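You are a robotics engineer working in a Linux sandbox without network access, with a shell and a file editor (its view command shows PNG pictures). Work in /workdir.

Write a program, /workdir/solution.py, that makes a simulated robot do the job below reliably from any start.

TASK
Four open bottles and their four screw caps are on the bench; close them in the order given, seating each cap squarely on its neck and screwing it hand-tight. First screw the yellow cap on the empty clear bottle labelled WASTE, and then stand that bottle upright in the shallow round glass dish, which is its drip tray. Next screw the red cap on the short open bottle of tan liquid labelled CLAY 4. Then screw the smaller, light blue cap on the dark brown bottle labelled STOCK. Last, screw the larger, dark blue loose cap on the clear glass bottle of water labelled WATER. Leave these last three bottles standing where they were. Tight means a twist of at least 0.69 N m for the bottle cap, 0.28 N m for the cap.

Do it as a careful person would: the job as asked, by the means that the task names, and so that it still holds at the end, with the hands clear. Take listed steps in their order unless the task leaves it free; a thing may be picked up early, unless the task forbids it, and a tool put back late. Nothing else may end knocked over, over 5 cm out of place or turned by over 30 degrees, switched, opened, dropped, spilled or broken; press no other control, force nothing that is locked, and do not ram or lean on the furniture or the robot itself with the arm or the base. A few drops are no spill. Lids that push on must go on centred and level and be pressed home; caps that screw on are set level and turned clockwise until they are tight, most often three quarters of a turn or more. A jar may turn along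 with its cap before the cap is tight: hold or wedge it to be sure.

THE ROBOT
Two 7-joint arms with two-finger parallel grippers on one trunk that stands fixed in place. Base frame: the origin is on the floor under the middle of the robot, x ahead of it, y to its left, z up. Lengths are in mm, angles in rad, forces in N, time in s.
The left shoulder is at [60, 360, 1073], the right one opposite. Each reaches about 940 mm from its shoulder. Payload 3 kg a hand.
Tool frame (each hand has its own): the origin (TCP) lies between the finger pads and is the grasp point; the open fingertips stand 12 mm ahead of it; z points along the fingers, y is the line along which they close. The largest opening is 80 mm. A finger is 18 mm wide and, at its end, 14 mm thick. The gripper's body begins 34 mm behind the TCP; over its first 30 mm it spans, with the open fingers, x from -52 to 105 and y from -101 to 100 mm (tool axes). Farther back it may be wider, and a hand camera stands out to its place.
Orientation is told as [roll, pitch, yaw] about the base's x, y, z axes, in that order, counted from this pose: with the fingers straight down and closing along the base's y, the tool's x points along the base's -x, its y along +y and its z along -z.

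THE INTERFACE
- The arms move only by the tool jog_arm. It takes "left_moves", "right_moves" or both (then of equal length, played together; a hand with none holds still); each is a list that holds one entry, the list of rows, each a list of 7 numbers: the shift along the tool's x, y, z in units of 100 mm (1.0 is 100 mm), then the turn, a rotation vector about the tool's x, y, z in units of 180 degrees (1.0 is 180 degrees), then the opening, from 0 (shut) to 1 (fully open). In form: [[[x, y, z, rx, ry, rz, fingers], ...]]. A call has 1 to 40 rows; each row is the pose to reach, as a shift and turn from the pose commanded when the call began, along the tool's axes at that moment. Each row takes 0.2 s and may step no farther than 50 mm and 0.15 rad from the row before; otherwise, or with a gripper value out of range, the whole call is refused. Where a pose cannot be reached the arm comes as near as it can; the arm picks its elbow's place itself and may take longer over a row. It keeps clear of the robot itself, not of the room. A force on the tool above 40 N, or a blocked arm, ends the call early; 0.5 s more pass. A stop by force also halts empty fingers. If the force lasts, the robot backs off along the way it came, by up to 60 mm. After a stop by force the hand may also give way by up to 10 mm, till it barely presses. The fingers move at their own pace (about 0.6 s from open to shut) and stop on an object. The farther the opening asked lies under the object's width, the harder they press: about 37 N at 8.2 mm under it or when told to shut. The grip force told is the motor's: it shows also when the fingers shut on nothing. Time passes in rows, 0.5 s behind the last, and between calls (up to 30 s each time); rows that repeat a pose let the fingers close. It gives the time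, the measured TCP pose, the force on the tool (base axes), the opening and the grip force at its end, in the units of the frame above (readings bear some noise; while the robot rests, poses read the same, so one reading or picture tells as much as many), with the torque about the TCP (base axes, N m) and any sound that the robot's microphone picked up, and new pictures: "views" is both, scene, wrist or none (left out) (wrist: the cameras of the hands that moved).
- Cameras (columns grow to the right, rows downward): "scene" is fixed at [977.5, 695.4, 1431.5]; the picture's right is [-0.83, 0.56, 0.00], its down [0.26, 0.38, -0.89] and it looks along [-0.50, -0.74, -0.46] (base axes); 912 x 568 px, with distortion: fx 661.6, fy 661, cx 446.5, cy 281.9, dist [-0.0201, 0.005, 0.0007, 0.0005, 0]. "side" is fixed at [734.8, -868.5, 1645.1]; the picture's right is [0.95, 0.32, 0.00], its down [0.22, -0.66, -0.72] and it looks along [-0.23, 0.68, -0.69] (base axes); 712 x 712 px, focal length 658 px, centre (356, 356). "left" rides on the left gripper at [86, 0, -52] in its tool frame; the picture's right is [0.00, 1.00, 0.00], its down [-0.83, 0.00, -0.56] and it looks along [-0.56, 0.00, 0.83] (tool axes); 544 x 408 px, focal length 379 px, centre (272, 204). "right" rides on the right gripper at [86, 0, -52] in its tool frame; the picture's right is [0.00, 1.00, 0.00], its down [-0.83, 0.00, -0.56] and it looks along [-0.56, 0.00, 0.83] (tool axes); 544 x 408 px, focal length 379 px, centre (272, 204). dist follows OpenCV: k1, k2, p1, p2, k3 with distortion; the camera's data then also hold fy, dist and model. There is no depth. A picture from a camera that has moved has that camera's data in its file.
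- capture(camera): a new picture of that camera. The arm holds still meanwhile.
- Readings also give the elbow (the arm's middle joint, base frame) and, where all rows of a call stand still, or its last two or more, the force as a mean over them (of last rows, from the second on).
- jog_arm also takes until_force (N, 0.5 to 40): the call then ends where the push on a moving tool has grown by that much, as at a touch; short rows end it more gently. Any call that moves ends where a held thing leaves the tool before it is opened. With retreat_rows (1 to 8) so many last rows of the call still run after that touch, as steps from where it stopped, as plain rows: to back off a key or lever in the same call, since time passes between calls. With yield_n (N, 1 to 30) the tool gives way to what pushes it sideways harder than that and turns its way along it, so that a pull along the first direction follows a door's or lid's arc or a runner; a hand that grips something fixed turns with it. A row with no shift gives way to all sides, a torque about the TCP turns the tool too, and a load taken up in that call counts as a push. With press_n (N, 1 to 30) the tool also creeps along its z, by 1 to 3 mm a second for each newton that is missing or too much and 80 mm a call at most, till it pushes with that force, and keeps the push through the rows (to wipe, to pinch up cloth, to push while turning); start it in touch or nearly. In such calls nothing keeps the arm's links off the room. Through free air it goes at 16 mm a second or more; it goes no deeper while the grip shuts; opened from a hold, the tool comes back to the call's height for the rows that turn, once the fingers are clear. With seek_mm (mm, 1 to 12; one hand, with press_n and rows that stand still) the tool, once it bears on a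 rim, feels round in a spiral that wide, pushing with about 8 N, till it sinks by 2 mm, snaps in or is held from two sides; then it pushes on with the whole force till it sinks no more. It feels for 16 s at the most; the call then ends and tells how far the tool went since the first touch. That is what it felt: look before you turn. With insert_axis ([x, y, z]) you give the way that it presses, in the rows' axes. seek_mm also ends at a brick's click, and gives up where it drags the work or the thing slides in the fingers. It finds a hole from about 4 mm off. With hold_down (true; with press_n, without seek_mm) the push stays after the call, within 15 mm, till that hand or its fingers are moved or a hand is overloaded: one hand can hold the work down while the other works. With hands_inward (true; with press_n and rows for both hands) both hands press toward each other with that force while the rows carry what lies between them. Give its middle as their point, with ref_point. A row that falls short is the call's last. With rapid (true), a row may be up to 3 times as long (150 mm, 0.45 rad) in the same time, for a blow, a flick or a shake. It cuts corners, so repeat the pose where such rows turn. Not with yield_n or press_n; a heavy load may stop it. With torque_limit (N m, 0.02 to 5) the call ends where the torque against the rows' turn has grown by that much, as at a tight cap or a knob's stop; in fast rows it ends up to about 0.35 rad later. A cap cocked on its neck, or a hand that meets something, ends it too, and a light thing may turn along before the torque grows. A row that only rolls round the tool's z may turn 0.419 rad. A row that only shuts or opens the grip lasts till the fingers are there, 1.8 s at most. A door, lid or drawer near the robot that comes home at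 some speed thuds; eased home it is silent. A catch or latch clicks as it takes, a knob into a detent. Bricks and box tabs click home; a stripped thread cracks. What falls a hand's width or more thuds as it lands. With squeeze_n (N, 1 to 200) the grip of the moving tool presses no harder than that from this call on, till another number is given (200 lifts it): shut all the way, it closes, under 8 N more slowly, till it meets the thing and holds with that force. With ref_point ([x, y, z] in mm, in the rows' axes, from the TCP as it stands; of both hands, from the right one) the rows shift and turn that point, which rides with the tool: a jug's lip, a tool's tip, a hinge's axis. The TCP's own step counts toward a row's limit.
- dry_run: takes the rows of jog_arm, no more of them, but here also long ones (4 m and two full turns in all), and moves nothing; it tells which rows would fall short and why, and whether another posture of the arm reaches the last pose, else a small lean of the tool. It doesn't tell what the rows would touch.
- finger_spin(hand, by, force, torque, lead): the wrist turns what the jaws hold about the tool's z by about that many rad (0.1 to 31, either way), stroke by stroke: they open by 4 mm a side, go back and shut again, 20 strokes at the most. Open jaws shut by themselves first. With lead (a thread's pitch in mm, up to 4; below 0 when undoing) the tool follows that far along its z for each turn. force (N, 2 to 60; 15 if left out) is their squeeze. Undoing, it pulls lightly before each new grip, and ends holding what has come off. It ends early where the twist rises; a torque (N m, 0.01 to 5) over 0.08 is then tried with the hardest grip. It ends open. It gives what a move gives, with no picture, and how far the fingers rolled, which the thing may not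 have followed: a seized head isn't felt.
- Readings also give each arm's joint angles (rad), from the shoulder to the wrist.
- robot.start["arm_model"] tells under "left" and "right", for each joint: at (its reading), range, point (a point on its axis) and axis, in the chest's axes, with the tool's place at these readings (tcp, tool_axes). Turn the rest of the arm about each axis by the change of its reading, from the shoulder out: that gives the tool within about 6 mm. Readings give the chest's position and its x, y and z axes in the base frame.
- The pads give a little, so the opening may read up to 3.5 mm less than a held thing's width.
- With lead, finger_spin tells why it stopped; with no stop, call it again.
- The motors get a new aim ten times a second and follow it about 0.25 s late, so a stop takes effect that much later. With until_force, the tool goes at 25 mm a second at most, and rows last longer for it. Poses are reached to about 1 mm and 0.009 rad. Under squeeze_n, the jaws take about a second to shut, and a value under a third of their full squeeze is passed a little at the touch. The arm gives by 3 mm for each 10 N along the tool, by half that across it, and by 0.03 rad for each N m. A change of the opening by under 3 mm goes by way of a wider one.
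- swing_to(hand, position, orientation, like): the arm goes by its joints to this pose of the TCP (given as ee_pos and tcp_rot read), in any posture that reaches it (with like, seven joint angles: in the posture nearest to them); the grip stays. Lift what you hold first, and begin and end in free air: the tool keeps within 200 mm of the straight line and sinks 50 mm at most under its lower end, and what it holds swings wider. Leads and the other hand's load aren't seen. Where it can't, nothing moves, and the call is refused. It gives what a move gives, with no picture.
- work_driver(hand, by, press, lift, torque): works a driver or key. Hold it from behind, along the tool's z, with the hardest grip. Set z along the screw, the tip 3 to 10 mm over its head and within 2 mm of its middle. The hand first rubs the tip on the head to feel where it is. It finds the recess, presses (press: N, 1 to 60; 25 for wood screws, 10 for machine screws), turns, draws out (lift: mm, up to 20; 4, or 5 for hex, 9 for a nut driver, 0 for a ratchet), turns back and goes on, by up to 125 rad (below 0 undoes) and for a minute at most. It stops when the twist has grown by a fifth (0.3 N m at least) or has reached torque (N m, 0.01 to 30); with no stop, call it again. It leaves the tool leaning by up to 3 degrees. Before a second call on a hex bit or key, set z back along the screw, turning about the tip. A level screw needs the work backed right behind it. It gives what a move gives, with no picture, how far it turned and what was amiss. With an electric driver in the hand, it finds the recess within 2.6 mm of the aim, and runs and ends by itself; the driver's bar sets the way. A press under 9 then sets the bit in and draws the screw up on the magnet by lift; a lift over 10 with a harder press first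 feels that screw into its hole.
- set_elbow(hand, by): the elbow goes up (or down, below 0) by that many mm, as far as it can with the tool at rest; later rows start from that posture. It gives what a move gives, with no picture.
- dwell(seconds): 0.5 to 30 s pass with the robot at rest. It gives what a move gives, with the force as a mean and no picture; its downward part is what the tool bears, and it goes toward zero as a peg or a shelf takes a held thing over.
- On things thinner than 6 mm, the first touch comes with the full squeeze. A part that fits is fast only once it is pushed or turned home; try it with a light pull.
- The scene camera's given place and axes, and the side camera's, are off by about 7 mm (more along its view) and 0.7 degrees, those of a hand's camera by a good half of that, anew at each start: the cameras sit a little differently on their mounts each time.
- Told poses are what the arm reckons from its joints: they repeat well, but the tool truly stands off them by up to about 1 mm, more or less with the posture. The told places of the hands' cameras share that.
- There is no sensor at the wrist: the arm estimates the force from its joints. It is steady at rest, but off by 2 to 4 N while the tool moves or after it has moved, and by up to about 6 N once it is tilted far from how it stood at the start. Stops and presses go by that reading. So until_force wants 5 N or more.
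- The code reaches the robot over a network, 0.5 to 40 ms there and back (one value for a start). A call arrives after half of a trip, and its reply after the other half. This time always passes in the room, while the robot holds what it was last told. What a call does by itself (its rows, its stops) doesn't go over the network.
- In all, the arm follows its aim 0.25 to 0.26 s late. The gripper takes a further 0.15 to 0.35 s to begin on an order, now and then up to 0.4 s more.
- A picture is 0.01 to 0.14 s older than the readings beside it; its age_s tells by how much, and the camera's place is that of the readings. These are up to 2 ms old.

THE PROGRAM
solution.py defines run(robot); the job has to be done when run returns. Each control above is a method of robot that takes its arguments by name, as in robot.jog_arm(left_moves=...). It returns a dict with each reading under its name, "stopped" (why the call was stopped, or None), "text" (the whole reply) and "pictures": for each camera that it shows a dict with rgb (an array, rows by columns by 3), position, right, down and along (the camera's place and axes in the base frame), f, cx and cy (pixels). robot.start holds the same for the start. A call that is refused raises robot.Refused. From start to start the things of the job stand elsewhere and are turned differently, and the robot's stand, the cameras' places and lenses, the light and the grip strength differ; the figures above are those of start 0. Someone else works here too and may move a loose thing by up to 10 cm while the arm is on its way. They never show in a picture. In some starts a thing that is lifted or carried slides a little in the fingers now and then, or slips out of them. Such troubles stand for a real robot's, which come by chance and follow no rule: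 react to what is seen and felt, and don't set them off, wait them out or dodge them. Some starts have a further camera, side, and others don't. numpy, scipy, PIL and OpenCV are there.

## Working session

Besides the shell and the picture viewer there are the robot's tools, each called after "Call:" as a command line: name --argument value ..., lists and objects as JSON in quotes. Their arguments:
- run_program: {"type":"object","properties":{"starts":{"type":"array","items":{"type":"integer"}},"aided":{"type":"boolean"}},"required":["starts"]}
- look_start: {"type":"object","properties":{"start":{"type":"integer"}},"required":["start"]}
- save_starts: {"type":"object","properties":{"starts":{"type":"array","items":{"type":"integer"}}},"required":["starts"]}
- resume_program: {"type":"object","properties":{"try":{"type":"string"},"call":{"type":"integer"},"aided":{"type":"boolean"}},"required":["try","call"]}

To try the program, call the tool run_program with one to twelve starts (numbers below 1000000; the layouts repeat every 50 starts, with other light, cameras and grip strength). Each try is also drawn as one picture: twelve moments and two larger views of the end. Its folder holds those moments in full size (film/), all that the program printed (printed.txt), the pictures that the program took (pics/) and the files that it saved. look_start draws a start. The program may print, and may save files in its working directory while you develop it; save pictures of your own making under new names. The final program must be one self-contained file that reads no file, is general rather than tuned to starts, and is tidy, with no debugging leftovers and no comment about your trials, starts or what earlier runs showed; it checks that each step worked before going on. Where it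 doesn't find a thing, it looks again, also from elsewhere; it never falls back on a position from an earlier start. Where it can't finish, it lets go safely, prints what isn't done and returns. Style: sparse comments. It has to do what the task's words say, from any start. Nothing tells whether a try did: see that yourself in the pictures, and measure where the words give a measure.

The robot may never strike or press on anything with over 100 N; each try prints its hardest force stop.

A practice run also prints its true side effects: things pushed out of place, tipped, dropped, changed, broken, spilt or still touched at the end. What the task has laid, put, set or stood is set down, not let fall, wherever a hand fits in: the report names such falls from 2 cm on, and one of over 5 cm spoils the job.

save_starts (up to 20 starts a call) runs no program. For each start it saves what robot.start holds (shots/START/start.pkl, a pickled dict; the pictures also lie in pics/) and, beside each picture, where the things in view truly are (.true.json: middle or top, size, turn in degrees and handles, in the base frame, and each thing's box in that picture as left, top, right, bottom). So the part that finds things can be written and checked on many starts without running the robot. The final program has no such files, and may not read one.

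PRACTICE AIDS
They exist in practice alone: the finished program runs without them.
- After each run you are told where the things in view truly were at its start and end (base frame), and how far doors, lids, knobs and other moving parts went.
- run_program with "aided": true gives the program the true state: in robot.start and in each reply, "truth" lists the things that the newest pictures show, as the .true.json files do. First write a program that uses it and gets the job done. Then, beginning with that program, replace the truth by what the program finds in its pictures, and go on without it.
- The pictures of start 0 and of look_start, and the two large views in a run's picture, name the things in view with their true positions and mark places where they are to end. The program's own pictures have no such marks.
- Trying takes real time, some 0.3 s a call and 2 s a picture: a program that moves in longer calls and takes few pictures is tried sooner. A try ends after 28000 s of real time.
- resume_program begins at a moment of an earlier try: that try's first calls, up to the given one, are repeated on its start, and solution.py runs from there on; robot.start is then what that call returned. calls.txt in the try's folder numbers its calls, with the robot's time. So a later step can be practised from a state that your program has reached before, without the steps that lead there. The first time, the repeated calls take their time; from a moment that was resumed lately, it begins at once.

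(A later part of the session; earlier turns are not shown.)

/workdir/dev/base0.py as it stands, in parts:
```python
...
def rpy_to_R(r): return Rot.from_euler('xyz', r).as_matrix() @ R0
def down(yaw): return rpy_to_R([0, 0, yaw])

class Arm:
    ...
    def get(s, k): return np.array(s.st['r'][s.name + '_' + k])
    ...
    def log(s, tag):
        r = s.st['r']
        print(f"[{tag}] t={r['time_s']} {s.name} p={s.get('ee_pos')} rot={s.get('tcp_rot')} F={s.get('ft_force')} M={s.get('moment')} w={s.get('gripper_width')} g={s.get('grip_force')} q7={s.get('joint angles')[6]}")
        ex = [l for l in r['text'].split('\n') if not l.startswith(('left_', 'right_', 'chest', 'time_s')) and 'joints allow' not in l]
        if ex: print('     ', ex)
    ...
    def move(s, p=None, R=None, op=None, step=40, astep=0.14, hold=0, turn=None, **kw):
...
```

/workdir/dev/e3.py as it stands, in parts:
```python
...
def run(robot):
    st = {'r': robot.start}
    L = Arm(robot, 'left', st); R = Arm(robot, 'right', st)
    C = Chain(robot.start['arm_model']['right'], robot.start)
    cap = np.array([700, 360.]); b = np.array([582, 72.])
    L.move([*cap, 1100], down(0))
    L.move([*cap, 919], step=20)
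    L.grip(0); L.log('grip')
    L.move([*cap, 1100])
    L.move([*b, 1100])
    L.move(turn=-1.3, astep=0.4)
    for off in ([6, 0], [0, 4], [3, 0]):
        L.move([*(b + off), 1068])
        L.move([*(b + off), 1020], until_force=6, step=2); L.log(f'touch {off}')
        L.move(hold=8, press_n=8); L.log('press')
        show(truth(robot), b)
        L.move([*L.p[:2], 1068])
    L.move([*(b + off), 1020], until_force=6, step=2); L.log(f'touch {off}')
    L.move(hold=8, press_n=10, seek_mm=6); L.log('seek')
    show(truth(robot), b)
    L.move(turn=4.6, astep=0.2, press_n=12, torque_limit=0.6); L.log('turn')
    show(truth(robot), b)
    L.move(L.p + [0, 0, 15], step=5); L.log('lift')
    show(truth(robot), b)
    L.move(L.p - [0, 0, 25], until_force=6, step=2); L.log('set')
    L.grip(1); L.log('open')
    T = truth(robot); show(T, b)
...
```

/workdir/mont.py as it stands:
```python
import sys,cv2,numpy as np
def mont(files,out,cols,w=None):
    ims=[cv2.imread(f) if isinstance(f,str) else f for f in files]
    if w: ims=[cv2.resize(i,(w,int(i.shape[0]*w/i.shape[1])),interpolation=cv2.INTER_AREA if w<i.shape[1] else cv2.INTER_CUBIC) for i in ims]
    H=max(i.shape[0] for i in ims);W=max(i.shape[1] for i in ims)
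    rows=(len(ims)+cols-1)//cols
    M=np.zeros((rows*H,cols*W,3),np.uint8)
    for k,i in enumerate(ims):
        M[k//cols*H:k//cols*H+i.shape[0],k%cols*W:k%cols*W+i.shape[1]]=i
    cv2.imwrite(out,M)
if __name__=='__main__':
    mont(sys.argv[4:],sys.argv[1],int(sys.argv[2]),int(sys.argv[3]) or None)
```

```bash
cd /workdir; d=$(ls -d runs/* | tail -1); cut -c1-260 $d/printed.txt | head -48; tail -n +49 $d/printed.txt | awk '/turn/{match($0,/F=.*w=[0-9.]*/);a=substr($0,RSTART,RLENGTH)} /\[   \]/{match($0,/M=.*w=/);b=substr($0,RSTART,RLENGTH)} /T waste/{c=$4$5$6" "$8} /T bottle/{print a,b,c,$6,$8} /\[.[a-z].* .*\]$/{if($1!="T")print}'
```

```text
[grip] t=6.1 left p=[700.3 360.1 919. ] rot=[0.    0.002 0.   ] F=[0.3 0.2 0.4] M=[-0.12  0.04  0.01] w=56.0 g=37.0 q7=-0.005
[touch [6, 0]] t=14.0 left p=[ 588.    72.  1058.9] rot=[ 0.002 -0.004  1.3  ] F=[0.3 1.6 1.3] M=[-0.28  0.04  0.12] w=56.0 g=36.9 q7=1.819
      ["stopped in row 8 (left hand): the force on the tool changed by as much as was asked; the commanded pose now lies on the row's line, as far along as the tool got"]
[press] t=16.3 left p=[ 588.    71.8 1058.8] rot=[ 0.002 -0.002  1.3  ] F=[-1.2  1.5  6.5] M=[-0.16  0.12  0.08] w=56.0 g=36.8 q7=1.817
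      T waste bottle [582.0, 72.0, 970.0] yaw -176.0 tilt 0 [900.0, 1040.0]
      T bottle cap [588.0, 71.0, 1053.0] yaw -16.0 tilt 0 [1040.0, 1066.0]
[touch [0, 4]] t=19.4 left p=[ 582.    76.  1058.9] rot=[ 0.002 -0.004  1.3  ] F=[ 0.8 -0.1  1. ] M=[-0.13  0.05 -0.04] w=56.0 g=36.6 q7=1.815
      ["stopped in row 6 (left hand): the force on the tool changed by as much as was asked; the commanded pose now lies on the row's line, as far along as the tool got"]
[press] t=21.8 left p=[ 582.    75.8 1058.7] rot=[-0.003  0.004  1.301] F=[-0.2  1.5  6.9] M=[-0.28  0.16 -0.16] w=56.0 g=36.9 q7=1.812
      T waste bottle [582.0, 72.0, 970.0] yaw -176.0 tilt 0 [900.0, 1040.0]
      T bottle cap [582.0, 75.0, 1053.0] yaw -15.0 tilt 0 [1040.0, 1066.0]
[touch [3, 0]] t=24.8 left p=[ 585.2   72.4 1059. ] rot=[0.    0.    1.299] F=[-1.2  0.3  1.2] M=[-0.16 -0.1  -0.03] w=56.0 g=36.8 q7=1.819
      ["stopped in row 5 (left hand): the force on the tool changed by as much as was asked; the commanded pose now lies on the row's line, as far along as the tool got"]
[press] t=27.1 left p=[ 585.3   72.3 1058.9] rot=[0.002 0.    1.299] F=[-2.   0.5  8.6] M=[-0.03  0.02 -0.1 ] w=56.0 g=37.3 q7=1.817
      T waste bottle [582.0, 72.0, 970.0] yaw -176.0 tilt 0 [900.0, 1040.0]
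      T bottle cap [585.0, 72.0, 1053.0] yaw -16.0 tilt 0 [1040.0, 1066.0]
[touch [3, 0]] t=29.5 left p=[ 585.5   72.6 1058.9] rot=[0.    0.    1.299] F=[-0.6  0.3  1.6] M=[-0.1   0.06  0.06] w=56.0 g=37.1 q7=1.819
      ["stopped in row 6 (left hand): the force on the tool changed by as much as was asked; the commanded pose now lies on the row's line, as far along as the tool got"]
[seek] t=46.6 left p=[ 586.6   74.  1059.8] rot=[0.011 0.    1.314] F=[0.7 1.2 6.6] M=[ 0.2   0.27 -0.25] w=56.0 g=37.3 q7=1.827
      ['the left tool went since the first touch: [1.2, 1.6, 0.7]']
      T waste bottle [582.0, 70.0, 971.0] yaw -177.0 tilt 2 [899.0, 1043.0]
      T bottle cap [586.0, 73.0, 1054.0] yaw -15.0 tilt 1 [1040.0, 1067.0]
[turn] t=51.8 left p=[ 587.2   73.6 1057.7] rot=[0.002 0.005 2.997] F=[ 0.   0.8 11.9] M=[-0.05 -0.29 -0.02] w=56.0 g=37.4 q7=-2.724
      T waste bottle [590.0, 72.0, 970.0] yaw -32.0 tilt 0 [900.0, 1040.0]
      T bottle cap [588.0, 73.0, 1052.0] yaw 82.0 tilt 3 [1037.0, 1066.0]
[lift] t=52.9 left p=[ 585.9   73.8 1066.9] rot=[ 0.003 -0.009  2.993] F=[ 0.4 -1.3 -0.2] M=[-0.1   0.17 -0.1 ] w=56.0 g=36.8 q7=-2.733
      T waste bottle [590.0, 72.0, 970.0] yaw -32.0 tilt 0 [900.0, 1040.0]
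      T bottle cap [587.0, 73.0, 1061.0] yaw 82.0 tilt 2 [1047.0, 1075.0]
[set] t=54.9 left p=[ 586.5   73.2 1058.4] rot=[ 0.002 -0.009  2.993] F=[0.6 0.7 2.5] M=[-0.04  0.13 -0.08] w=56.0 g=37.0 q7=-2.73
      ["stopped in row 7 (left hand): the force on the tool changed by as much as was asked; the commanded pose now lies on the row's line, as far along as the tool got"]
[open] t=56.0 left p=[ 586.5   73.2 1058.3] rot=[ 0.002 -0.009  2.993] F=[ 0.3 -0.4  0.3] M=[ 0.02  0.08 -0.09] w=80.1 g=0.1 q7=-2.73
      T waste bottle [590.0, 72.0, 970.0] yaw -32.0 tilt 0 [900.0, 1040.0]
      T bottle cap [582.0, 74.0, 1046.0] yaw 81.0 tilt 28 [1020.0, 1073.0]
[ 0.961 -0.052 -0.119  2.409 -2.494  0.902 -0.446]
[swing] t=68.0 right p=[ 505.5   40.9 1100.2] rot=[-0.185  1.571 -2.978] F=[-0.7 -5.7 -0.1] M=[-0.08  0.15  0.61] w=80.1 g=0.0 q7=-0.44
[ 0.784 -0.052  0.056  2.407 -2.492  0.892 -0.44 ]
[low] t=69.7 right p=[505.7  41.4 960.1] rot=[-1.183  1.571  2.307] F=[ 0.3 -5.1  1.2] M=[-0.14  0.3   0.5 ] w=80.1 g=0.1 q7=-0.251
[ 0.792  0.269  0.086  2.426 -2.574  1.197 -0.251]
[in] t=72.0 right p=[586.   70.7 960. ] rot=[-0.544  1.569  2.944] F=[-0.9 -4.8 -0.5] M=[-0.26  0.03  0.28] w=80.1 g=0.1 q7=-0.272
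[ 0.737  0.424  0.049  2.157 -2.644  1.073 -0.272]
[hold] t=73.7 right p=[586.5  70.9 960. ] rot=[-0.541  1.569  2.95 ] F=[-0.1 -5.1 -1.3] M=[-0.16 -0.01  0.34] w=68.9 g=36.7 q7=-0.272
      T waste bottle [590.0, 72.0, 970.0] yaw -32.0 tilt 0 [900.0, 1040.0]
      T bottle cap [583.0, 74.0, 1046.0] yaw 81.0 tilt 28 [1020.0, 1073.0]
1045 every row is in reach
1040 every row is in reach
1030 every row is in reach
F=[-0.9  1.2  1.4] M=[0.05 0.02 0.06] w=56.0 M=[-0.06  0.12  0.24] w= [590.0,71.0,970.0] -32.0 1047.0] 73.0
F=[-1.   2.5  1.5] M=[-0.03 -0.04 -0.02] w=56.0 M=[0.01 0.11 0.32] w= [590.0,71.0,970.0] -32.0 1047.0] 61.0
F=[-2.5  4.1  1. ] M=[-0.04 -0.11 -0.01] w=56.0 M=[ 0.05 -0.02  0.29] w= [590.0,71.0,970.0] -32.0 1047.0] 50.0
F=[0.3 2.6 0.9] M=[ 0.01 -0.13 -0.05] w=56.0 M=[ 0.   -0.03  0.38] w= [590.0,71.0,970.0] -32.0 1047.0] 39.0
F=[ 0.2  2.7 -0.3] M=[ 0.    0.01 -0.07] w=56.0 M=[-0.07  0.    0.26] w= [590.0,71.0,970.0] -32.0 1047.0] 27.0
F=[ 2.3  2.2 -0.3] M=[-0.09  0.14  0.05] w=56.0 M=[0.01 0.02 0.23] w= [589.0,71.0,970.0] -32.0 1047.0] 15.0
F=[1.5 3.1 1. ] M=[-0.08 -0.18 -0.09] w=56.0 M=[ 0.03 -0.05  0.31] w= [589.0,71.0,970.0] -32.0 1047.0] 4.0
F=[1.6 2.9 1.1] M=[-0.07  0.04  0.07] w=56.0 M=[-0.05 -0.14  0.24] w= [589.0,71.0,970.0] -32.0 1047.0] -8.0
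F=[2.1 1.3 1.7] M=[-0.11  0.05  0.02] w=56.0 M=[-0.16 -0.07  0.37] w= [589.0,72.0,970.0] -32.0 1047.0] -19.0
F=[ 2.9 -0.1  2.8] M=[0.06 0.   0.13] w=56.0 M=[-0.04 -0.19  0.27] w= [589.0,71.0,970.0] -32.0 1047.0] -31.0
F=[2.9 0.4 1. ] M=[ 0.01  0.06 -0.14] w=56.0 M=[-0.13 -0.15  0.26] w= [589.0,72.0,970.0] -32.0 1047.0] -42.0
F=[ 2.3  0.6 -0.3] M=[-0.04 -0.06  0.02] w=56.0 M=[-0.18 -0.08  0.27] w= [589.0,72.0,970.0] -32.0 1047.0] -53.0
F=[ 3.9 -0.8  1.5] M=[-0.12  0.    0.14] w=56.0 M=[-0.33 -0.14  0.31] w= [588.0,73.0,970.0] -32.0 1047.0] -65.0
F=[ 2.8 -2.6  1.2] M=[-0.02 -0.01 -0.09] w=56.0 M=[-0.39 -0.1   0.33] w= [589.0,73.0,970.0] -32.0 1047.0] -76.0
F=[ 4.3 -2.9 -0.3] M=[ 0.06  0.23 -0.05] w=56.0 M=[-0.22 -0.19  0.31] w= [589.0,73.0,970.0] -32.0 1047.0] -88.0
F=[ 0.5 -2.2  1.1] M=[ 0.01 -0.15 -0.02] w=56.0 M=[-0.36 -0.1   0.39] w= [589.0,73.0,970.0] -32.0 1047.0] -99.0
F=[ 1.1 -2.6  0.2] M=[0.09 0.04 0.03] w=56.0 M=[-0.33  0.16  0.29] w= [589.0,73.0,970.0] -32.0 1047.0] -111.0
F=[ 1.8 -3.1 -0.5] M=[ 0.06 -0.05 -0.06] w=55.7 M=[-0.47  0.21  0.51] w= [589.0,73.0,970.0] -32.0 1047.0] -122.0
F=[-0.2 -3.1  0.1] M=[ 0.02  0.05 -0.04] w=55.7 M=[-0.45  0.32  0.45] w= [590.0,73.0,970.0] -32.0 1047.0] -134.0
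F=[-0.5 -4.1  0.6] M=[-0.17 -0.22  0.09] w=55.7 M=[-0.48  0.3   0.46] w= [590.0,73.0,970.0] -32.0 1047.0] -145.0
```

```bash
cd /workdir; grep -E "^10[0-9]+ " runs/005_start0/printed.txt | cut -c1-400; python3 - <<'E'
s=open('dev/e3.py').read()
s=s.replace("([6, 0], [0, 4], [3, 0])","([2.5, 0], [-2.5, 0], [2, 0], [-2, 0], [1.5, 0], [-1.5, 0], [1, 0], [-1,0], [0, 0])")
s=s.replace("L.move(hold=8, press_n=10, seek_mm=6); L.log('seek')","")
s=s.replace("L.move([*(b + off), 1020], until_force=6, step=2); L.log(f'touch {off}')\n        L.move(hold=8, press_n=8); L.log('press')","L.move([*(b + off), 1020], until_force=6, step=2)\n        L.move(hold=8, press_n=8); L.log(f'press {off}')")
s=s.replace("b = np.array([582, 72.])","b = np.array([582, 72.5])")
open('dev/e3.py','w').write(s+"    print('\\n'*2000)\n")
E
cat dev/base0.py dev/kin0.py dev/e3.py > solution.py
```

```text
1045 every row is in reach
1040 every row is in reach
1030 every row is in reach
1020 every row is in reach
1010 every row is in reach
```

Call:
run_program --starts '[0]' --aided true

```text
start 0: the program ran to its end; ended at 137 s after 120 calls; force stops 0; side effects: none; picture: runs/006_start0/film.png
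truly, at the start (base frame, mm): waste bottle middle [582.0, 72.0, 970.0], turned -176.0 degrees; petri dish middle [639.0, -504.0, 907.0], turned -153.0 degrees; sample bottle middle [680.0, 145.0, 957.0], turned -172.0 degrees; lab bottle middle [681.0, 27.0, 968.0], turned 8.0 degrees; water bottle middle [766.0, -96.0, 970.0], turned -94.0 degrees; bottle cap middle [630.0, 280.0, 915.0], turned -90.0 degrees; bottle cap middle [620.0, -180.0, 913.0], turned -90.0 degrees; bottle cap middle [700.0, 360.0, 913.0], turned -90.0 degrees; cap middle [620.0, -60.0, 913.0], turned -90.0 degrees; medium capillary tube middle [900.0, -230.0, 1072.0]; long capillary tube middle [873.0, -346.0, 1072.0]; green capillary tube middle [884.0, -293.0, 1037.0]
truly, at the end (base frame, mm): waste bottle middle [590.0, 75.0, 970.0], turned 154.0 degrees; petri dish middle [639.0, -504.0, 907.0], turned -153.0 degrees; sample bottle middle [680.0, 145.0, 957.0], turned -172.0 degrees; lab bottle middle [681.0, 27.0, 968.0], turned 8.0 degrees; water bottle middle [766.0, -96.0, 970.0], turned -94.0 degrees; bottle cap middle [590.0, 75.0, 1030.0], turned -45.0 degrees; cap middle [620.0, -60.0, 913.0], turned -90.0 degrees; bottle cap middle [620.0, -180.0, 913.0], turned -90.0 degrees; bottle cap middle [630.0, 280.0, 915.0], turned -90.0 degrees; medium capillary tube middle [900.0, -230.0, 1072.0]; vial head middle [919.0, -183.0, 998.0], turned -90.0 degrees
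truly, parts that move: centrifuge mains switch turns from -12 (shut) to 12 (open) degrees: -12 at the start, -12 to -12 on the way, -12 at the end

      T bottle cap [557.0, 60.0, 1033.0] yaw -45.0 tilt 15 [1011.0, 1055.0]
[turn] t=131.3 left p=[ 591.2   78.7 1043.3] rot=[-0.002  0.02   3.091] F=[ 3.2 -3.   2. ] M=[-0.16 -0.21 -0.06] w=0.0 g=24.6 q7=-2.524
[   ] t=131.3 right p=[569.8  68.2 960.6] rot=[-2.781  1.539  0.712] F=[-4.7 -2.1  3.4] M=[-0.38 -0.23  0.37] w=67.5 g=31.3 q7=-0.283
      T waste bottle [570.0, 68.0, 976.0] yaw 154.0 tilt 16 [895.0, 1056.0]
      T bottle cap [555.0, 61.0, 1033.0] yaw -45.0 tilt 16 [1011.0, 1055.0]
```

```bash
cd /workdir; d=$(ls -d runs/* | tail -1); cut -c1-150 $d/printed.txt | head -50; tail -n +60 $d/printed.txt | awk '/turn/{match($0,/rot=.*w=[0-9.]*/);a=substr($0,RSTART,RLENGTH)} /\[   \]/{match($0,/M=.*w=/);b=substr($0,RSTART,RLENGTH)} /T waste/{c=$4$5$6" "$8} /T bottle/{print a,b,c,$6,$8} /\[.[a-z].* .*\]$/{if($1!="T")print}'
```

```text
[grip] t=6.3 left p=[700.4 359.9 919.1] rot=[0.    0.002 0.   ] F=[-0.1  0.1  0.5] M=[-0.03  0.03 -0.07] w=56.0 g=37.0 q7=-0.005
[press [2.5, 0]] t=16.3 left p=[ 585.3   72.5 1059.2] rot=[ 0.002 -0.001  1.298] F=[-0.5  1.8  8.1] M=[-0.14  0.2   0.09] w=56.0 g=36.6 q7=1.817
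      T waste bottle [582.0, 72.0, 970.0] yaw -176.0 tilt 0 [900.0, 1040.0]
      T bottle cap [585.0, 72.0, 1053.0] yaw -16.0 tilt 0 [1040.0, 1066.0]
[press [-2.5, 0]] t=21.7 left p=[ 579.7   72.1 1058.8] rot=[-0.01  -0.002  1.299] F=[-0.9  2.1  7.9] M=[-0.23 -0.03 -0.06] w=56.0 g=36.8 q7=1.824
      T waste bottle [583.0, 72.0, 970.0] yaw -176.0 tilt 0 [900.0, 1040.0]
      T bottle cap [580.0, 72.0, 1053.0] yaw -16.0 tilt 1 [1039.0, 1066.0]
[press [2, 0]] t=27.1 left p=[ 582.8   72.8 1059.1] rot=[-0.002  0.002  1.296] F=[-1.1  0.5  8.5] M=[-0.05  0.06 -0.11] w=56.0 g=36.3 q7=1.815
      T waste bottle [582.0, 72.0, 970.0] yaw -176.0 tilt 0 [900.0, 1040.0]
      T bottle cap [583.0, 72.0, 1053.0] yaw -16.0 tilt 0 [1040.0, 1066.0]
[press [-2, 0]] t=32.5 left p=[ 580.6   72.4 1058.7] rot=[-0.007  0.     1.3  ] F=[-0.3  2.3  6.7] M=[-0.15 -0.2   0.02] w=56.0 g=37.4 q7=1.822
      T waste bottle [582.0, 72.0, 970.0] yaw -176.0 tilt 0 [900.0, 1040.0]
      T bottle cap [580.0, 72.0, 1053.0] yaw -15.0 tilt 0 [1040.0, 1066.0]
[press [1.5, 0]] t=37.9 left p=[ 583.3   73.2 1058.9] rot=[0.002 0.005 1.298] F=[-1.9 -1.1  7.7] M=[0.12 0.14 0.05] w=56.0 g=36.7 q7=1.812
      T waste bottle [582.0, 72.0, 970.0] yaw -176.0 tilt 0 [900.0, 1040.0]
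      T bottle cap [583.0, 72.0, 1053.0] yaw -16.0 tilt 0 [1040.0, 1066.0]
[press [-1.5, 0]] t=43.2 left p=[ 580.5   72.  1058.9] rot=[-0.007  0.     1.3  ] F=[-0.4  1.   7.2] M=[ 0.01 -0.17  0.01] w=56.0 g=36.9 q7=1.824
      T waste bottle [582.0, 72.0, 970.0] yaw -176.0 tilt 0 [900.0, 1040.0]
      T bottle cap [581.0, 71.0, 1053.0] yaw -15.0 tilt 0 [1040.0, 1066.0]
[press [1, 0]] t=50.5 left p=[ 582.9   72.1 1039.9] rot=[0.    0.002 1.299] F=[-0.9  1.1  7.9] M=[-0.03  0.06 -0.19] w=56.0 g=37.3 q7=1.82
      T waste bottle [583.0, 72.0, 970.0] yaw -176.0 tilt 0 [900.0, 1040.0]
      T bottle cap [583.0, 72.0, 1034.0] yaw -16.0 tilt 0 [1021.0, 1047.0]
[press [-1, 0]] t=57.8 left p=[ 581.4   73.1 1039.8] rot=[0.    0.002 1.3  ] F=[-1.8  0.   5.3] M=[ 0.14  0.05 -0.11] w=56.0 g=37.4 q7=1.82
      T waste bottle [581.0, 72.0, 970.0] yaw -176.0 tilt 0 [900.0, 1040.0]
      T bottle cap [581.0, 72.0, 1034.0] yaw -16.0 tilt 0 [1021.0, 1047.0]
[press [0, 0]] t=65.2 left p=[ 581.5   71.8 1040. ] rot=[0.    0.002 1.299] F=[-2.   0.6  6.7] M=[0.08 0.03 0.04] w=56.0 g=36.7 q7=1.822
      T waste bottle [582.0, 71.0, 970.0] yaw -176.0 tilt 0 [900.0, 1040.0]
      T bottle cap [582.0, 71.0, 1034.0] yaw -16.0 tilt 0 [1021.0, 1047.0]
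[touch [0, 0]] t=69.5 left p=[ 582.1   72.4 1040. ] rot=[0.002 0.004 1.299] F=[-0.2 -0.3 -1.6] M=[-0.02  0.02  0.1 ] w=56.0 g=37.0 q7=1.819
      ["stopped in row 15 (left hand): the force on the tool changed by as much as was asked; the commanded pose now lies on the row's line, as far al
      T waste bottle [582.0, 72.0, 970.0] yaw -176.0 tilt 0 [900.0, 1040.0]
      T bottle cap [582.0, 72.0, 1034.0] yaw -16.0 tilt 0 [1021.0, 1047.0]
[turn] t=74.6 left p=[ 582.    71.9 1037. ] rot=[0.    0.    2.984] F=[-0.4 -1.8  9.8] M=[ 0.22  0.11 -0.11] w=56.0 g=36.6 q7=-2.721
      T waste bottle [583.0, 71.0, 970.0] yaw 175.0 tilt 0 [900.0, 1040.0]
      T bottle cap [582.0, 72.0, 1031.0] yaw 81.0 tilt 0 [1018.0, 1044.0]
[lift] t=75.7 left p=[ 581.5   73.2 1045.8] rot=[0.    0.    2.984] F=[-0.6  0.  -2.7] M=[-0.07 -0.08 -0.1 ] w=56.0 g=37.5 q7=-2.728
      T waste bottle [582.0, 73.0, 979.0] yaw 175.0 tilt 0 [908.0, 1049.0]
      T bottle cap [582.0, 73.0, 1040.0] yaw 81.0 tilt 0 [1026.0, 1053.0]
[set] t=77.7 left p=[ 582.1   72.4 1037.1] rot=[ 0.    -0.002  2.984] F=[-0.1 -0.1 -0.7] M=[-0.18  0.06 -0.21] w=56.0 g=36.8 q7=-2.723
      ["stopped in row 7 (left hand): the force on the tool changed by as much as was asked; the commanded pose now lies on the row's line, as far alo
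[open] t=78.9 left p=[ 582.1   72.4 1037.2] rot=[ 0.    -0.002  2.984] F=[ 0.  -0.6  1.7] M=[-0.12  0.1  -0.18] w=80.1 g=0.0 q7=-2.723
      T waste bottle [583.0, 72.0, 970.0] yaw 175.0 tilt 0 [900.0, 1040.0]
      T bottle cap [583.0, 72.0, 1031.0] yaw 81.0 tilt 0 [1018.0, 1044.0]
[ 0.821 -0.065  0.033  2.424 -2.48   0.905 -0.446]
[swing] t=90.9 right p=[ 498.6   41.4 1100.6] rot=[-0.986  1.571  2.504] F=[ 0.5 -5.8  1.2] M=[-0.22  0.23  0.67] w=80.1 g=0.1 q7=-0.438
[ 0.663 -0.066  0.188  2.423 -2.478  0.897 -0.438]
[low] t=92.6 right p=[498.1  41.5 960.6] rot=[-1.725  1.571  1.766] F=[ 0.7 -2.8  0.5] M=[-0.21  0.09  0.39] w=80.1 g=0.1 q7=-0.276
[ 0.679  0.264  0.209  2.445 -2.573  1.222 -0.276]
rot=[-0.004 -0.003  0.6  ] F=[ 0.  -0.8  0.4] M=[ 0.04 -0.09  0.07] w=53.5 M=[-0.32  0.11  0.43] w= [583.0,72.0,970.0] 175.0 1031.0] 70.0
rot=[-0.003 -0.004  0.402] F=[ 0.5 -0.5  1. ] M=[0.08 0.05 0.07] w=53.5 M=[-0.29  0.09  0.42] w= [583.0,72.0,970.0] 175.0 1031.0] 58.0
rot=[-0.003 -0.004  0.201] F=[-0.3 -2.6 -0.3] M=[ 0.22 -0.1   0.11] w=53.5 M=[-0.33  0.24  0.41] w= [583.0,72.0,970.0] 175.0 1031.0] 47.0
rot=[-0.005 -0.005 -0.002] F=[ 1.2 -1.4  2. ] M=[-0.14 -0.11 -0.19] w=53.5 M=[-0.25  0.2   0.3 ] w= [583.0,72.0,971.0] 175.0 1031.0] 35.0
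rot=[-0.005 -0.005 -0.197] F=[ 1.4 -2.5 -0.3] M=[0.04 0.08 0.11] w=53.5 M=[-0.45  0.26  0.3 ] w= [583.0,72.0,970.0] 175.0 1031.0] 24.0
rot=[-0.004 -0.005 -0.396] F=[-0.5 -1.5  0.6] M=[ 0.11 -0.01  0.02] w=53.5 M=[-0.26  0.19  0.19] w= [583.0,72.0,970.0] 175.0 1031.0] 13.0
rot=[-0.004 -0.005 -0.594] F=[0.4 0.  0.4] M=[-0.09 -0.09  0.02] w=53.5 M=[-0.23  0.02  0.22] w= [583.0,72.0,970.0] 175.0 1031.0] 1.0
rot=[ 0.    -0.007 -0.787] F=[ 0.  -1.4 -0.5] M=[ 0.09 -0.06  0.21] w=53.5 M=[-0.17 -0.04 -0.3 ] w= [583.0,72.0,971.0] 175.0 1031.0] -10.0
rot=[-0.002 -0.009 -0.979] F=[ 1.1 -1.3  0.7] M=[-0.22  0.06  0.69] w=53.5 M=[-0.25  0.   -0.44] w= [583.0,72.0,971.0] 174.0 1030.0] -21.0
rot=[ 0.004 -0.005 -1.166] F=[ 1.8 -1.3  0.3] M=[-0.13 -0.21  1.09] w=53.5 M=[-0.16 -0.2  -0.9 ] w= [584.0,72.0,971.0] 169.0 1031.0] -31.0
rot=[ 0.002  0.007 -1.356] F=[ 2.4  1.7 -0.9] M=[ 0.29 -0.15  1.32] w=55.4 M=[-0.14 -0.13 -1.06] w= [585.0,70.0,971.0] 167.0 1030.0] -32.0
rot=[ 0.005  0.007 -1.576] F=[4.3 9.9 1.3] M=[-0.07 -0.06  0.78] w=54.3 M=[ 0.4  -0.13 -0.6 ] w= [585.0,67.0,971.0] 168.0 1031.0] -31.0
rot=[ 0.005  0.012 -1.772] F=[ 5.9 11.2  1. ] M=[ 0.21 -0.35  0.6 ] w=53.2 M=[ 0.46  0.04 -0.44] w= [584.0,65.0,971.0] 166.0 1031.0] -34.0
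rot=[ 0.012  0.012 -1.97 ] F=[ 3.7 11.2  0.8] M=[-0.12 -0.5   0.98] w=52.9 M=[ 0.41 -0.14 -0.67] w= [582.0,65.0,972.0] 154.0 1031.0] -45.0
rot=[ 0.007  0.016 -2.19 ] F=[ 5.4 14.7  3. ] M=[-0.17 -0.4   0.27] w=47.6 M=[ 0.69  0.09 -0.21] w= [579.0,65.0,973.0] 154.0 1032.0] -46.0
      ['stopped in row 4 (left hand): the held thing left the tool; the commanded pose is now the measured one']
      ['stopped in row 4 (left hand): the held thing left the tool; the commanded pose is now the measured one']
rot=[ 0.007  0.019 -2.396] F=[1.1 0.9 0. ] M=[-0.06  0.    0.07] w=0.0 M=[-0.11  0.11  0.29] w= [572.0,66.0,976.0] 154.0 1033.0] -45.0
rot=[-0.002  0.018 -2.597] F=[1.2 0.9 2.3] M=[-0.06 -0.17  0.19] w=0.0 M=[-0.09  0.06  0.23] w= [572.0,66.0,976.0] 154.0 1033.0] -45.0
rot=[ 0.     0.019 -2.797] F=[ 2.5 -0.8 -1.1] M=[-0.1  -0.08 -0.03] w=0.0 M=[-0.29 -0.17  0.33] w= [571.0,66.0,976.0] 154.0 1033.0] -45.0
rot=[-0.002  0.021 -2.995] F=[ 2.7 -1.4  2.9] M=[-0.21 -0.19  0.03] w=0.0 M=[-0.38  0.03  0.33] w= [571.0,67.0,976.0] 154.0 1033.0] -45.0
rot=[-0.002  0.02   3.091] F=[ 3.2 -3.   2. ] M=[-0.16 -0.21 -0.06] w=0.0 M=[-0.38 -0.23  0.37] w= [570.0,68.0,976.0] 154.0 1033.0] -45.0
```

```bash
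cd /workdir; cat > dev/e4.py <<'E'
def both(st, robot, arms, goals, **kw):
    D = []
    for a, (p, R) in zip(arms, goals):
        D.append((a.R.T @ (p - a.p), Rot.from_matrix(a.R.T @ R).as_rotvec()))
    n = max(1, *[math.ceil(max(np.linalg.norm(d) / 40, np.linalg.norm(w) / .14)) for d, w in D])
    mv = {a.name + '_moves': [[[float(x) for x in [*(d * k / n / 100), *(w * k / n / math.pi), 1]] for k in list(range(1, n + 1)) + [n]]] for a, (d, w) in zip(arms, D)}
    st['r'] = robot.jog_arm(**mv, **kw)
    for a, (p, R) in zip(arms, goals): a.p, a.R = p, R
    return st['r']
def run(robot):
    st = {'r': robot.start}
    L = Arm(robot, 'left', st); R = Arm(robot, 'right', st)
    S = {'left': np.array([60, 360.]), 'right': np.array([60, -360.])}
    out = []; T = {}
    def keep(r, tag):
        for t in r['truth']:
            if 'size' in t and (t['name'] in ('cap', 'petri dish', 'waste bottle', 'water bottle', 'lab bottle', 'sample bottle', 'bottle cap')) and t['foot_top_z'][0] < 905:
                T[(t['name'], tuple(t['centre']))] = t
        for c, p in r['pictures'].items():
            out.append(dict(p, cam=c, tag=tag, truth=r['truth'], tcp=r.get(c + '_ee_pos'), rot=r.get(c + '_tcp_rot'), width=r.get(c + '_gripper_width')))
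    keep(robot.start, 'start')
    def pose(n, b, rho=540, z=1290, pitch=7):
        b = math.radians(b)
        return np.array([*(S[n] + rho * np.array([math.cos(b), math.sin(b)])), z]), rpy_to_R([0, math.radians(pitch), b])
    for bl, br in ((-22, 0), (-45, -22), (0, 22), (22, 45)):
        keep(both(st, robot, (L, R), (pose('left', bl), pose('right', br)), views='wrist'), 'survey')
    both(st, robot, (L, R), (pose('left', 22, 420), pose('right', -22, 420)))
    things = list(T.values())
    for a in (L, R):
        o = 'left' if a is R else 'right'
        for t in things:
            c = np.array(t['centre'][:2]); v = c - S[a.name]; d = np.linalg.norm(v)
            if d > np.linalg.norm(c - S[o]): continue
            b = math.atan2(v[1], v[0]); xy = S[a.name] + v * min(1, 745 / d)
            a.move([*xy, 1160], down(b))
            z = 1090 if d < 745 else 1120
            keep(a.move([*xy, z], hold=1, views='wrist'), t['name'])
            keep(a.move(R=down(b + (-1.4 if a is L else 1.4)), hold=1, views='wrist'), t['name'])
            a.move([*xy, 1160], down(b))
        a.move(*pose(a.name, 22 if a is L else -22, 420))
    pickle.dump(out, open('views.pkl', 'wb'))
E
cat dev/base0.py dev/e4.py > solution.py
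```

```text
(no output)
```

Call:
run_program --starts '[0,2,10,16,18,20,27,29]' --aided true

```text
start 0: the program ran to its end; ended at 94 s after 43 calls; force stops 0; side effects: none; picture: runs/007_start0/film.png
truly, at the start (base frame, mm): waste bottle middle [582.0, 72.0, 970.0], turned -176.0 degrees; petri dish middle [639.0, -504.0, 907.0], turned -153.0 degrees; sample bottle middle [680.0, 145.0, 957.0], turned -172.0 degrees; lab bottle middle [681.0, 27.0, 968.0], turned 8.0 degrees; water bottle middle [766.0, -96.0, 970.0], turned -94.0 degrees; bottle cap middle [630.0, 280.0, 915.0], turned -90.0 degrees; bottle cap middle [620.0, -180.0, 913.0], turned -90.0 degrees; bottle cap middle [700.0, 360.0, 913.0], turned -90.0 degrees; cap middle [620.0, -60.0, 913.0], turned -90.0 degrees; medium capillary tube middle [900.0, -230.0, 1072.0]; long capillary tube middle [873.0, -346.0, 1072.0]; green capillary tube middle [884.0, -293.0, 1037.0]
truly, at the end (base frame, mm): waste bottle middle [582.0, 72.0, 970.0], turned -176.0 degrees; petri dish middle [639.0, -504.0, 907.0], turned -153.0 degrees; sample bottle middle [680.0, 145.0, 957.0], turned -172.0 degrees; lab bottle middle [681.0, 27.0, 968.0], turned 8.0 degrees; water bottle middle [766.0, -96.0, 970.0], turned -94.0 degrees
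truly, parts that move: centrifuge mains switch turns from -12 (shut) to 12 (open) degrees: -12 at the start, -12 to -12 on the way, -12 at the end; centrifuge stop button slides from 0 (shut) to 3 (open) mm: -0 at the start, -0 to -0 on the way, -0 at the end; centrifuge start button slides from 0 (shut) to 3 (open) mm: -0 at the start, -0 to -0 on the way, -0 at the end

start 2: the program ran to its end; ended at 95 s after 43 calls; force stops 0; side effects: none; picture: runs/007_start2/film.png
truly, at the start (base frame, mm): waste bottle middle [587.0, 4.0, 970.0], turned 16.0 degrees; petri dish middle [695.0, -542.0, 907.0], turned 50.0 degrees; sample bottle middle [770.0, 150.0, 957.0], turned -90.0 degrees; lab bottle middle [785.0, 52.0, 968.0], turned -178.0 degrees; water bottle middle [701.0, -208.0, 970.0], turned -80.0 degrees; bottle cap middle [620.0, -230.0, 913.0], turned -90.0 degrees; cap middle [620.0, -110.0, 913.0], turned -90.0 degrees; bottle cap middle [630.0, 230.0, 915.0], turned -90.0 degrees; bottle cap middle [700.0, 310.0, 913.0], turned -90.0 degrees; long capillary tube middle [873.0, -396.0, 1072.0]; medium capillary tube middle [900.0, -280.0, 1072.0]; green capillary tube middle [884.0, -343.0, 1037.0]; gas manifold middle [871.0, -265.0, 994.0], turned -90.0 degrees; vial head middle [911.0, -297.0, 1000.0], turned -90.0 degrees; vial head middle [897.0, -357.0, 995.0], turned -90.0 degrees; vial head middle [919.0, -233.0, 998.0], turned -90.0 degrees
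truly, at the end (base frame, mm): waste bottle middle [587.0, 4.0, 970.0], turned 16.0 degrees; petri dish middle [695.0, -542.0, 907.0], turned 50.0 degrees; sample bottle middle [770.0, 150.0, 957.0], turned -90.0 degrees; lab bottle middle [785.0, 52.0, 968.0], turned -178.0 degrees; water bottle middle [701.0, -208.0, 970.0], turned -80.0 degrees
truly, parts that move: centrifuge mains switch turns from -12 (shut) to 12 (open) degrees: -12 at the start, -12 to -12 on the way, -12 at the end; centrifuge stop button slides from 0 (shut) to 3 (open) mm: -0 at the start, -0 to -0 on the way, -0 at the end; centrifuge start button slides from 0 (shut) to 3 (open) mm: -0 at the start, -0 to -0 on the way, -0 at the end; centrifuge lid turns from 0 (shut) to 100 (open) degrees: -0 at the start, -0 to -0 on the way, -0 at the end

start 10: the program ran to its end; ended at 97 s after 43 calls; force stops 0; side effects: none; picture: runs/007_start10/film.png
truly, at the start (base frame, mm): waste bottle middle [343.0, 461.0, 970.0], turned 88.0 degrees; petri dish middle [673.0, 136.0, 907.0], turned -32.0 degrees; sample bottle middle [393.0, 632.0, 957.0], turned 52.0 degrees; lab bottle middle [522.0, 515.0, 968.0], turned -51.0 degrees; water bottle middle [590.0, 323.0, 970.0], turned -135.0 degrees; cap middle [445.0, 361.0, 913.0], turned -45.0 degrees; bottle cap middle [212.0, 608.0, 915.0], turned -45.0 degrees; bottle cap middle [530.0, 276.0, 913.0], turned -45.0 degrees; bottle cap middle [205.0, 714.0, 913.0], turned -45.0 degrees
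truly, at the end (base frame, mm): waste bottle middle [343.0, 461.0, 970.0], turned 88.0 degrees; petri dish middle [673.0, 136.0, 907.0], turned -32.0 degrees; sample bottle middle [393.0, 632.0, 957.0], turned 52.0 degrees; lab bottle middle [554.0, 604.0, 968.0], turned -51.0 degrees; water bottle middle [590.0, 323.0, 970.0], turned -135.0 degrees; medium capillary tube middle [763.0, 439.0, 1072.0]; cap middle [445.0, 361.0, 913.0], turned -45.0 degrees; vial head middle [744.0, 486.0, 998.0], turned -45.0 degrees; glass vial middle [745.0, 485.0, 958.0], turned -45.0 degrees
truly, parts that move: centrifuge mains switch turns from -12 (shut) to 12 (open) degrees: -12 at the start, -12 to -12 on the way, -12 at the end

start 16: the program ran to its end; ended at 96 s after 43 calls; force stops 0; side effects: none; picture: runs/007_start16/film.png
truly, at the start (base frame, mm): waste bottle middle [664.0, 92.0, 970.0], turned -114.0 degrees; petri dish middle [765.0, -480.0, 907.0], turned 78.0 degrees; sample bottle middle [820.0, 150.0, 957.0], turned -90.0 degrees; lab bottle middle [803.0, 61.0, 968.0], turned -20.0 degrees; water bottle middle [661.0, -28.0, 970.0], turned -11.0 degrees; bottle cap middle [680.0, 230.0, 915.0], turned -90.0 degrees; bottle cap middle [670.0, -230.0, 913.0], turned -90.0 degrees; bottle cap middle [750.0, 310.0, 913.0], turned -90.0 degrees; cap middle [670.0, -110.0, 913.0], turned -90.0 degrees
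truly, at the end (base frame, mm): waste bottle middle [664.0, 92.0, 970.0], turned -114.0 degrees; petri dish middle [765.0, -480.0, 907.0], turned 78.0 degrees; sample bottle middle [820.0, 150.0, 957.0], turned -90.0 degrees; lab bottle middle [803.0, 61.0, 968.0], turned -20.0 degrees; water bottle middle [661.0, -28.0, 970.0], turned -11.0 degrees
truly, parts that move: centrifuge mains switch turns from -12 (shut) to 12 (open) degrees: -12 at the start, -12 to -12 on the way, -12 at the end; centrifuge stop button slides from 0 (shut) to 3 (open) mm: -0 at the start, -0 to -0 on the way, -0 at the end; centrifuge start button slides from 0 (shut) to 3 (open) mm: -0 at the start, -0 to -0 on the way, -0 at the end; centrifuge lid turns from 0 (shut) to 100 (open) degrees: -0 at the start, -0 to -0 on the way, -0 at the end

start 18: the program ran to its end; ended at 96 s after 43 calls; force stops 0; side effects: none; picture: runs/007_start18/film.png
truly, at the start (base frame, mm): waste bottle middle [678.0, 174.0, 970.0], turned -145.0 degrees; petri dish middle [761.0, -115.0, 907.0], turned -2.0 degrees; sample bottle middle [777.0, 171.0, 957.0], turned 11.0 degrees; lab bottle middle [791.0, 37.0, 968.0], turned 162.0 degrees; water bottle middle [643.0, 24.0, 970.0], turned -5.0 degrees; bottle cap middle [630.0, 280.0, 915.0], turned -90.0 degrees; bottle cap middle [700.0, 360.0, 913.0], turned -90.0 degrees; medium capillary tube middle [900.0, -230.0, 1072.0]; bottle cap middle [620.0, -180.0, 913.0], turned -90.0 degrees; long capillary tube middle [873.0, -346.0, 1072.0]; green capillary tube middle [884.0, -293.0, 1037.0]; cap middle [620.0, -60.0, 913.0], turned -90.0 degrees; gas manifold middle [871.0, -215.0, 994.0], turned -90.0 degrees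; vial head middle [911.0, -247.0, 1000.0], turned -90.0 degrees; vial head middle [919.0, -183.0, 998.0], turned -90.0 degrees; vial head middle [897.0, -307.0, 995.0], turned -90.0 degrees
truly, at the end (base frame, mm): waste bottle middle [678.0, 174.0, 970.0], turned -145.0 degrees; petri dish middle [761.0, -115.0, 907.0], turned -2.0 degrees; sample bottle middle [777.0, 171.0, 957.0], turned 11.0 degrees; lab bottle middle [791.0, 37.0, 968.0], turned 162.0 degrees; water bottle middle [643.0, 24.0, 970.0], turned -5.0 degrees
truly, parts that move: centrifuge mains switch turns from -12 (shut) to 12 (open) degrees: -12 at the start, -12 to -12 on the way, -12 at the end; centrifuge stop button slides from 0 (shut) to 3 (open) mm: -0 at the start, -0 to -0 on the way, -0 at the end; centrifuge start button slides from 0 (shut) to 3 (open) mm: -0 at the start, -0 to -0 on the way, -0 at the end; centrifuge lid turns from 0 (shut) to 100 (open) degrees: -0 at the start, -0 to -0 on the way, -0 at the end

start 20: the program ran to its end; ended at 98 s after 43 calls; force stops 0; side effects: none; picture: runs/007_start20/film.png
truly, at the start (base frame, mm): waste bottle middle [585.0, 84.0, 970.0], turned -18.0 degrees; petri dish middle [714.0, -465.0, 907.0], turned 146.0 degrees; sample bottle middle [753.0, 137.0, 957.0], turned 58.0 degrees; lab bottle middle [783.0, -31.0, 968.0], turned -177.0 degrees; water bottle middle [637.0, -337.0, 970.0], turned 114.0 degrees; bottle cap middle [630.0, 230.0, 915.0], turned -90.0 degrees; bottle cap middle [700.0, 310.0, 913.0], turned -90.0 degrees; bottle cap middle [620.0, -230.0, 913.0], turned -90.0 degrees; cap middle [620.0, -110.0, 913.0], turned -90.0 degrees; medium capillary tube middle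 [900.0, -280.0, 1072.0]; long capillary tube middle [873.0, -396.0, 1072.0]; green capillary tube middle [884.0, -343.0, 1037.0]
truly, at the end (base frame, mm): waste bottle middle [585.0, 84.0, 970.0], turned -18.0 degrees; petri dish middle [714.0, -465.0, 907.0], turned 146.0 degrees; sample bottle middle [753.0, 137.0, 957.0], turned 58.0 degrees; lab bottle middle [783.0, -31.0, 968.0], turned -177.0 degrees; water bottle middle [637.0, -337.0, 970.0], turned 114.0 degrees
truly, parts that move: centrifuge mains switch turns from -12 (shut) to 12 (open) degrees: -12 at the start, -12 to -12 on the way, -12 at the end; centrifuge stop button slides from 0 (shut) to 3 (open) mm: -0 at the start, -0 to -0 on the way, -0 at the end; centrifuge start button slides from 0 (shut) to 3 (open) mm: -0 at the start, -0 to -0 on the way, -0 at the end; centrifuge lid turns from 0 (shut) to 100 (open) degrees: -0 at the start, -0 to -0 on the way, -0 at the end

start 27: the program ran to its end; ended at 96 s after 43 calls; force stops 0; side effects: none; picture: runs/007_start27/film.png
truly, at the start (base frame, mm): waste bottle middle [732.0, 9.0, 970.0], turned -102.0 degrees; petri dish middle [625.0, -536.0, 907.0], turned 47.0 degrees; sample bottle middle [702.0, 119.0, 957.0], turned -50.0 degrees; lab bottle middle [564.0, -23.0, 968.0], turned 73.0 degrees; water bottle middle [737.0, -98.0, 970.0], turned -7.0 degrees; long capillary tube middle [823.0, -396.0, 1072.0]; bottle cap middle [570.0, -230.0, 913.0], turned -90.0 degrees; green capillary tube middle [834.0, -343.0, 1037.0]; medium capillary tube middle [850.0, -279.0, 1072.0]; gas manifold middle [822.0, -265.0, 994.0], turned -90.0 degrees; bottle cap middle [580.0, 230.0, 915.0], turned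 -90.0 degrees; vial head middle [847.0, -357.0, 995.0], turned -90.0 degrees; vial head middle [837.0, -418.0, 995.0], turned -90.0 degrees; vial head middle [861.0, -296.0, 1000.0], turned -90.0 degrees; cap middle [570.0, -110.0, 913.0], turned -90.0 degrees; glass vial middle [848.0, -357.0, 958.0], turned -90.0 degrees
truly, at the end (base frame, mm): waste bottle middle [732.0, 9.0, 970.0], turned -102.0 degrees; petri dish middle [625.0, -536.0, 907.0], turned 47.0 degrees; sample bottle middle [702.0, 119.0, 957.0], turned -50.0 degrees; lab bottle middle [564.0, -23.0, 968.0], turned 73.0 degrees; water bottle middle [737.0, -98.0, 970.0], turned -7.0 degrees; long capillary tube middle [823.0, -396.0, 1072.0]
truly, parts that move: centrifuge mains switch turns from -12 (shut) to 12 (open) degrees: -12 at the start, -12 to -12 on the way, -12 at the end; centrifuge stop button slides from 0 (shut) to 3 (open) mm: -0 at the start, -0 to -0 on the way, -0 at the end; centrifuge start button slides from 0 (shut) to 3 (open) mm: -0 at the start, -0 to -0 on the way, -0 at the end; centrifuge lid turns from 0 (shut) to 100 (open) degrees: -0 at the start, -0 to -0 on the way, -0 at the end

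start 29: the program ran to its end; ended at 91 s after 43 calls; force stops 0; side effects: none; picture: runs/007_start29/film.png
truly, at the start (base frame, mm): waste bottle middle [602.0, 57.0, 970.0], turned 173.0 degrees; petri dish middle [567.0, -425.0, 907.0], turned -25.0 degrees; sample bottle middle [718.0, 73.0, 957.0], turned 98.0 degrees; lab bottle middle [671.0, -88.0, 968.0], turned 64.0 degrees; water bottle middle [688.0, -363.0, 970.0], turned -34.0 degrees; bottle cap middle [570.0, -280.0, 913.0], turned -90.0 degrees; cap middle [570.0, -160.0, 913.0], turned -90.0 degrees; bottle cap middle [580.0, 180.0, 915.0], turned -90.0 degrees; medium capillary tube middle [850.0, -329.0, 1072.0]; long capillary tube middle [823.0, -446.0, 1072.0]; green capillary tube middle [834.0, -393.0, 1037.0]; gas manifold middle [822.0, -315.0, 994.0], turned -90.0 degrees; bottle cap middle [650.0, 260.0, 913.0], turned -90.0 degrees; vial head middle [869.0, -283.0, 998.0], turned -90.0 degrees; vial head middle [861.0, -346.0, 1000.0], turned -90.0 degrees; vial head middle [847.0, -407.0, 995.0], turned -90.0 degrees
truly, at the end (base frame, mm): waste bottle middle [602.0, 57.0, 970.0], turned 173.0 degrees; petri dish middle [567.0, -425.0, 907.0], turned -25.0 degrees; sample bottle middle [718.0, 73.0, 957.0], turned 98.0 degrees; lab bottle middle [671.0, -88.0, 968.0], turned 64.0 degrees; water bottle middle [688.0, -363.0, 970.0], turned -34.0 degrees; long capillary tube middle [823.0, -446.0, 1072.0]
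truly, parts that move: centrifuge mains switch turns from -12 (shut) to 12 (open) degrees: -12 at the start, -12 to -12 on the way, -12 at the end; centrifuge stop button slides from 0 (shut) to 3 (open) mm: -0 at the start, -0 to -0 on the way, -0 at the end; centrifuge lid turns from 0 (shut) to 100 (open) degrees: -0 at the start, -0 to -0 on the way, -0 at the end; centrifuge start button slides from 0 (shut) to 3 (open) mm: -0 at the start, -0 to -0 on the way, -0 at the end
```

```bash
ls /workdir/runs; df -h /workdir | tail -1; free -g | head -2
```

```text
003_start0
004_start0
005_start0
006_start0
007_start0
007_start10
007_start16
007_start18
007_start2
007_start20
007_start27
007_start29
/dev/vda        252G  2.0G   80G   3% /
               total        used        free      shared  buff/cache   available
Mem:               3           0           3           0           0           3
```

```bash
cd /workdir; cat > dev/sv.py <<'E'
import pickle,sys; sys.path.insert(0,'.')
from mont import mont
V=pickle.load(open('runs/007_start27/views.pkl','rb'))
mont([v['rgb'][...,::-1] for v in V if v['tag']=='survey'],'v/a.png',4,480)
ims=[]
for s in (20,2):
    V=pickle.load(open(f'runs/007_start{s}/views.pkl','rb'))
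    for t in ('waste bottle','water bottle','sample bottle','lab bottle','petri dish'):
        ims+= [v['rgb'][:,90:-90,::-1] for v in V if v['tag']==t][:1]
mont(ims,'v/b.png',5)
E
python3 dev/sv.py
```

```text
(no output)
```

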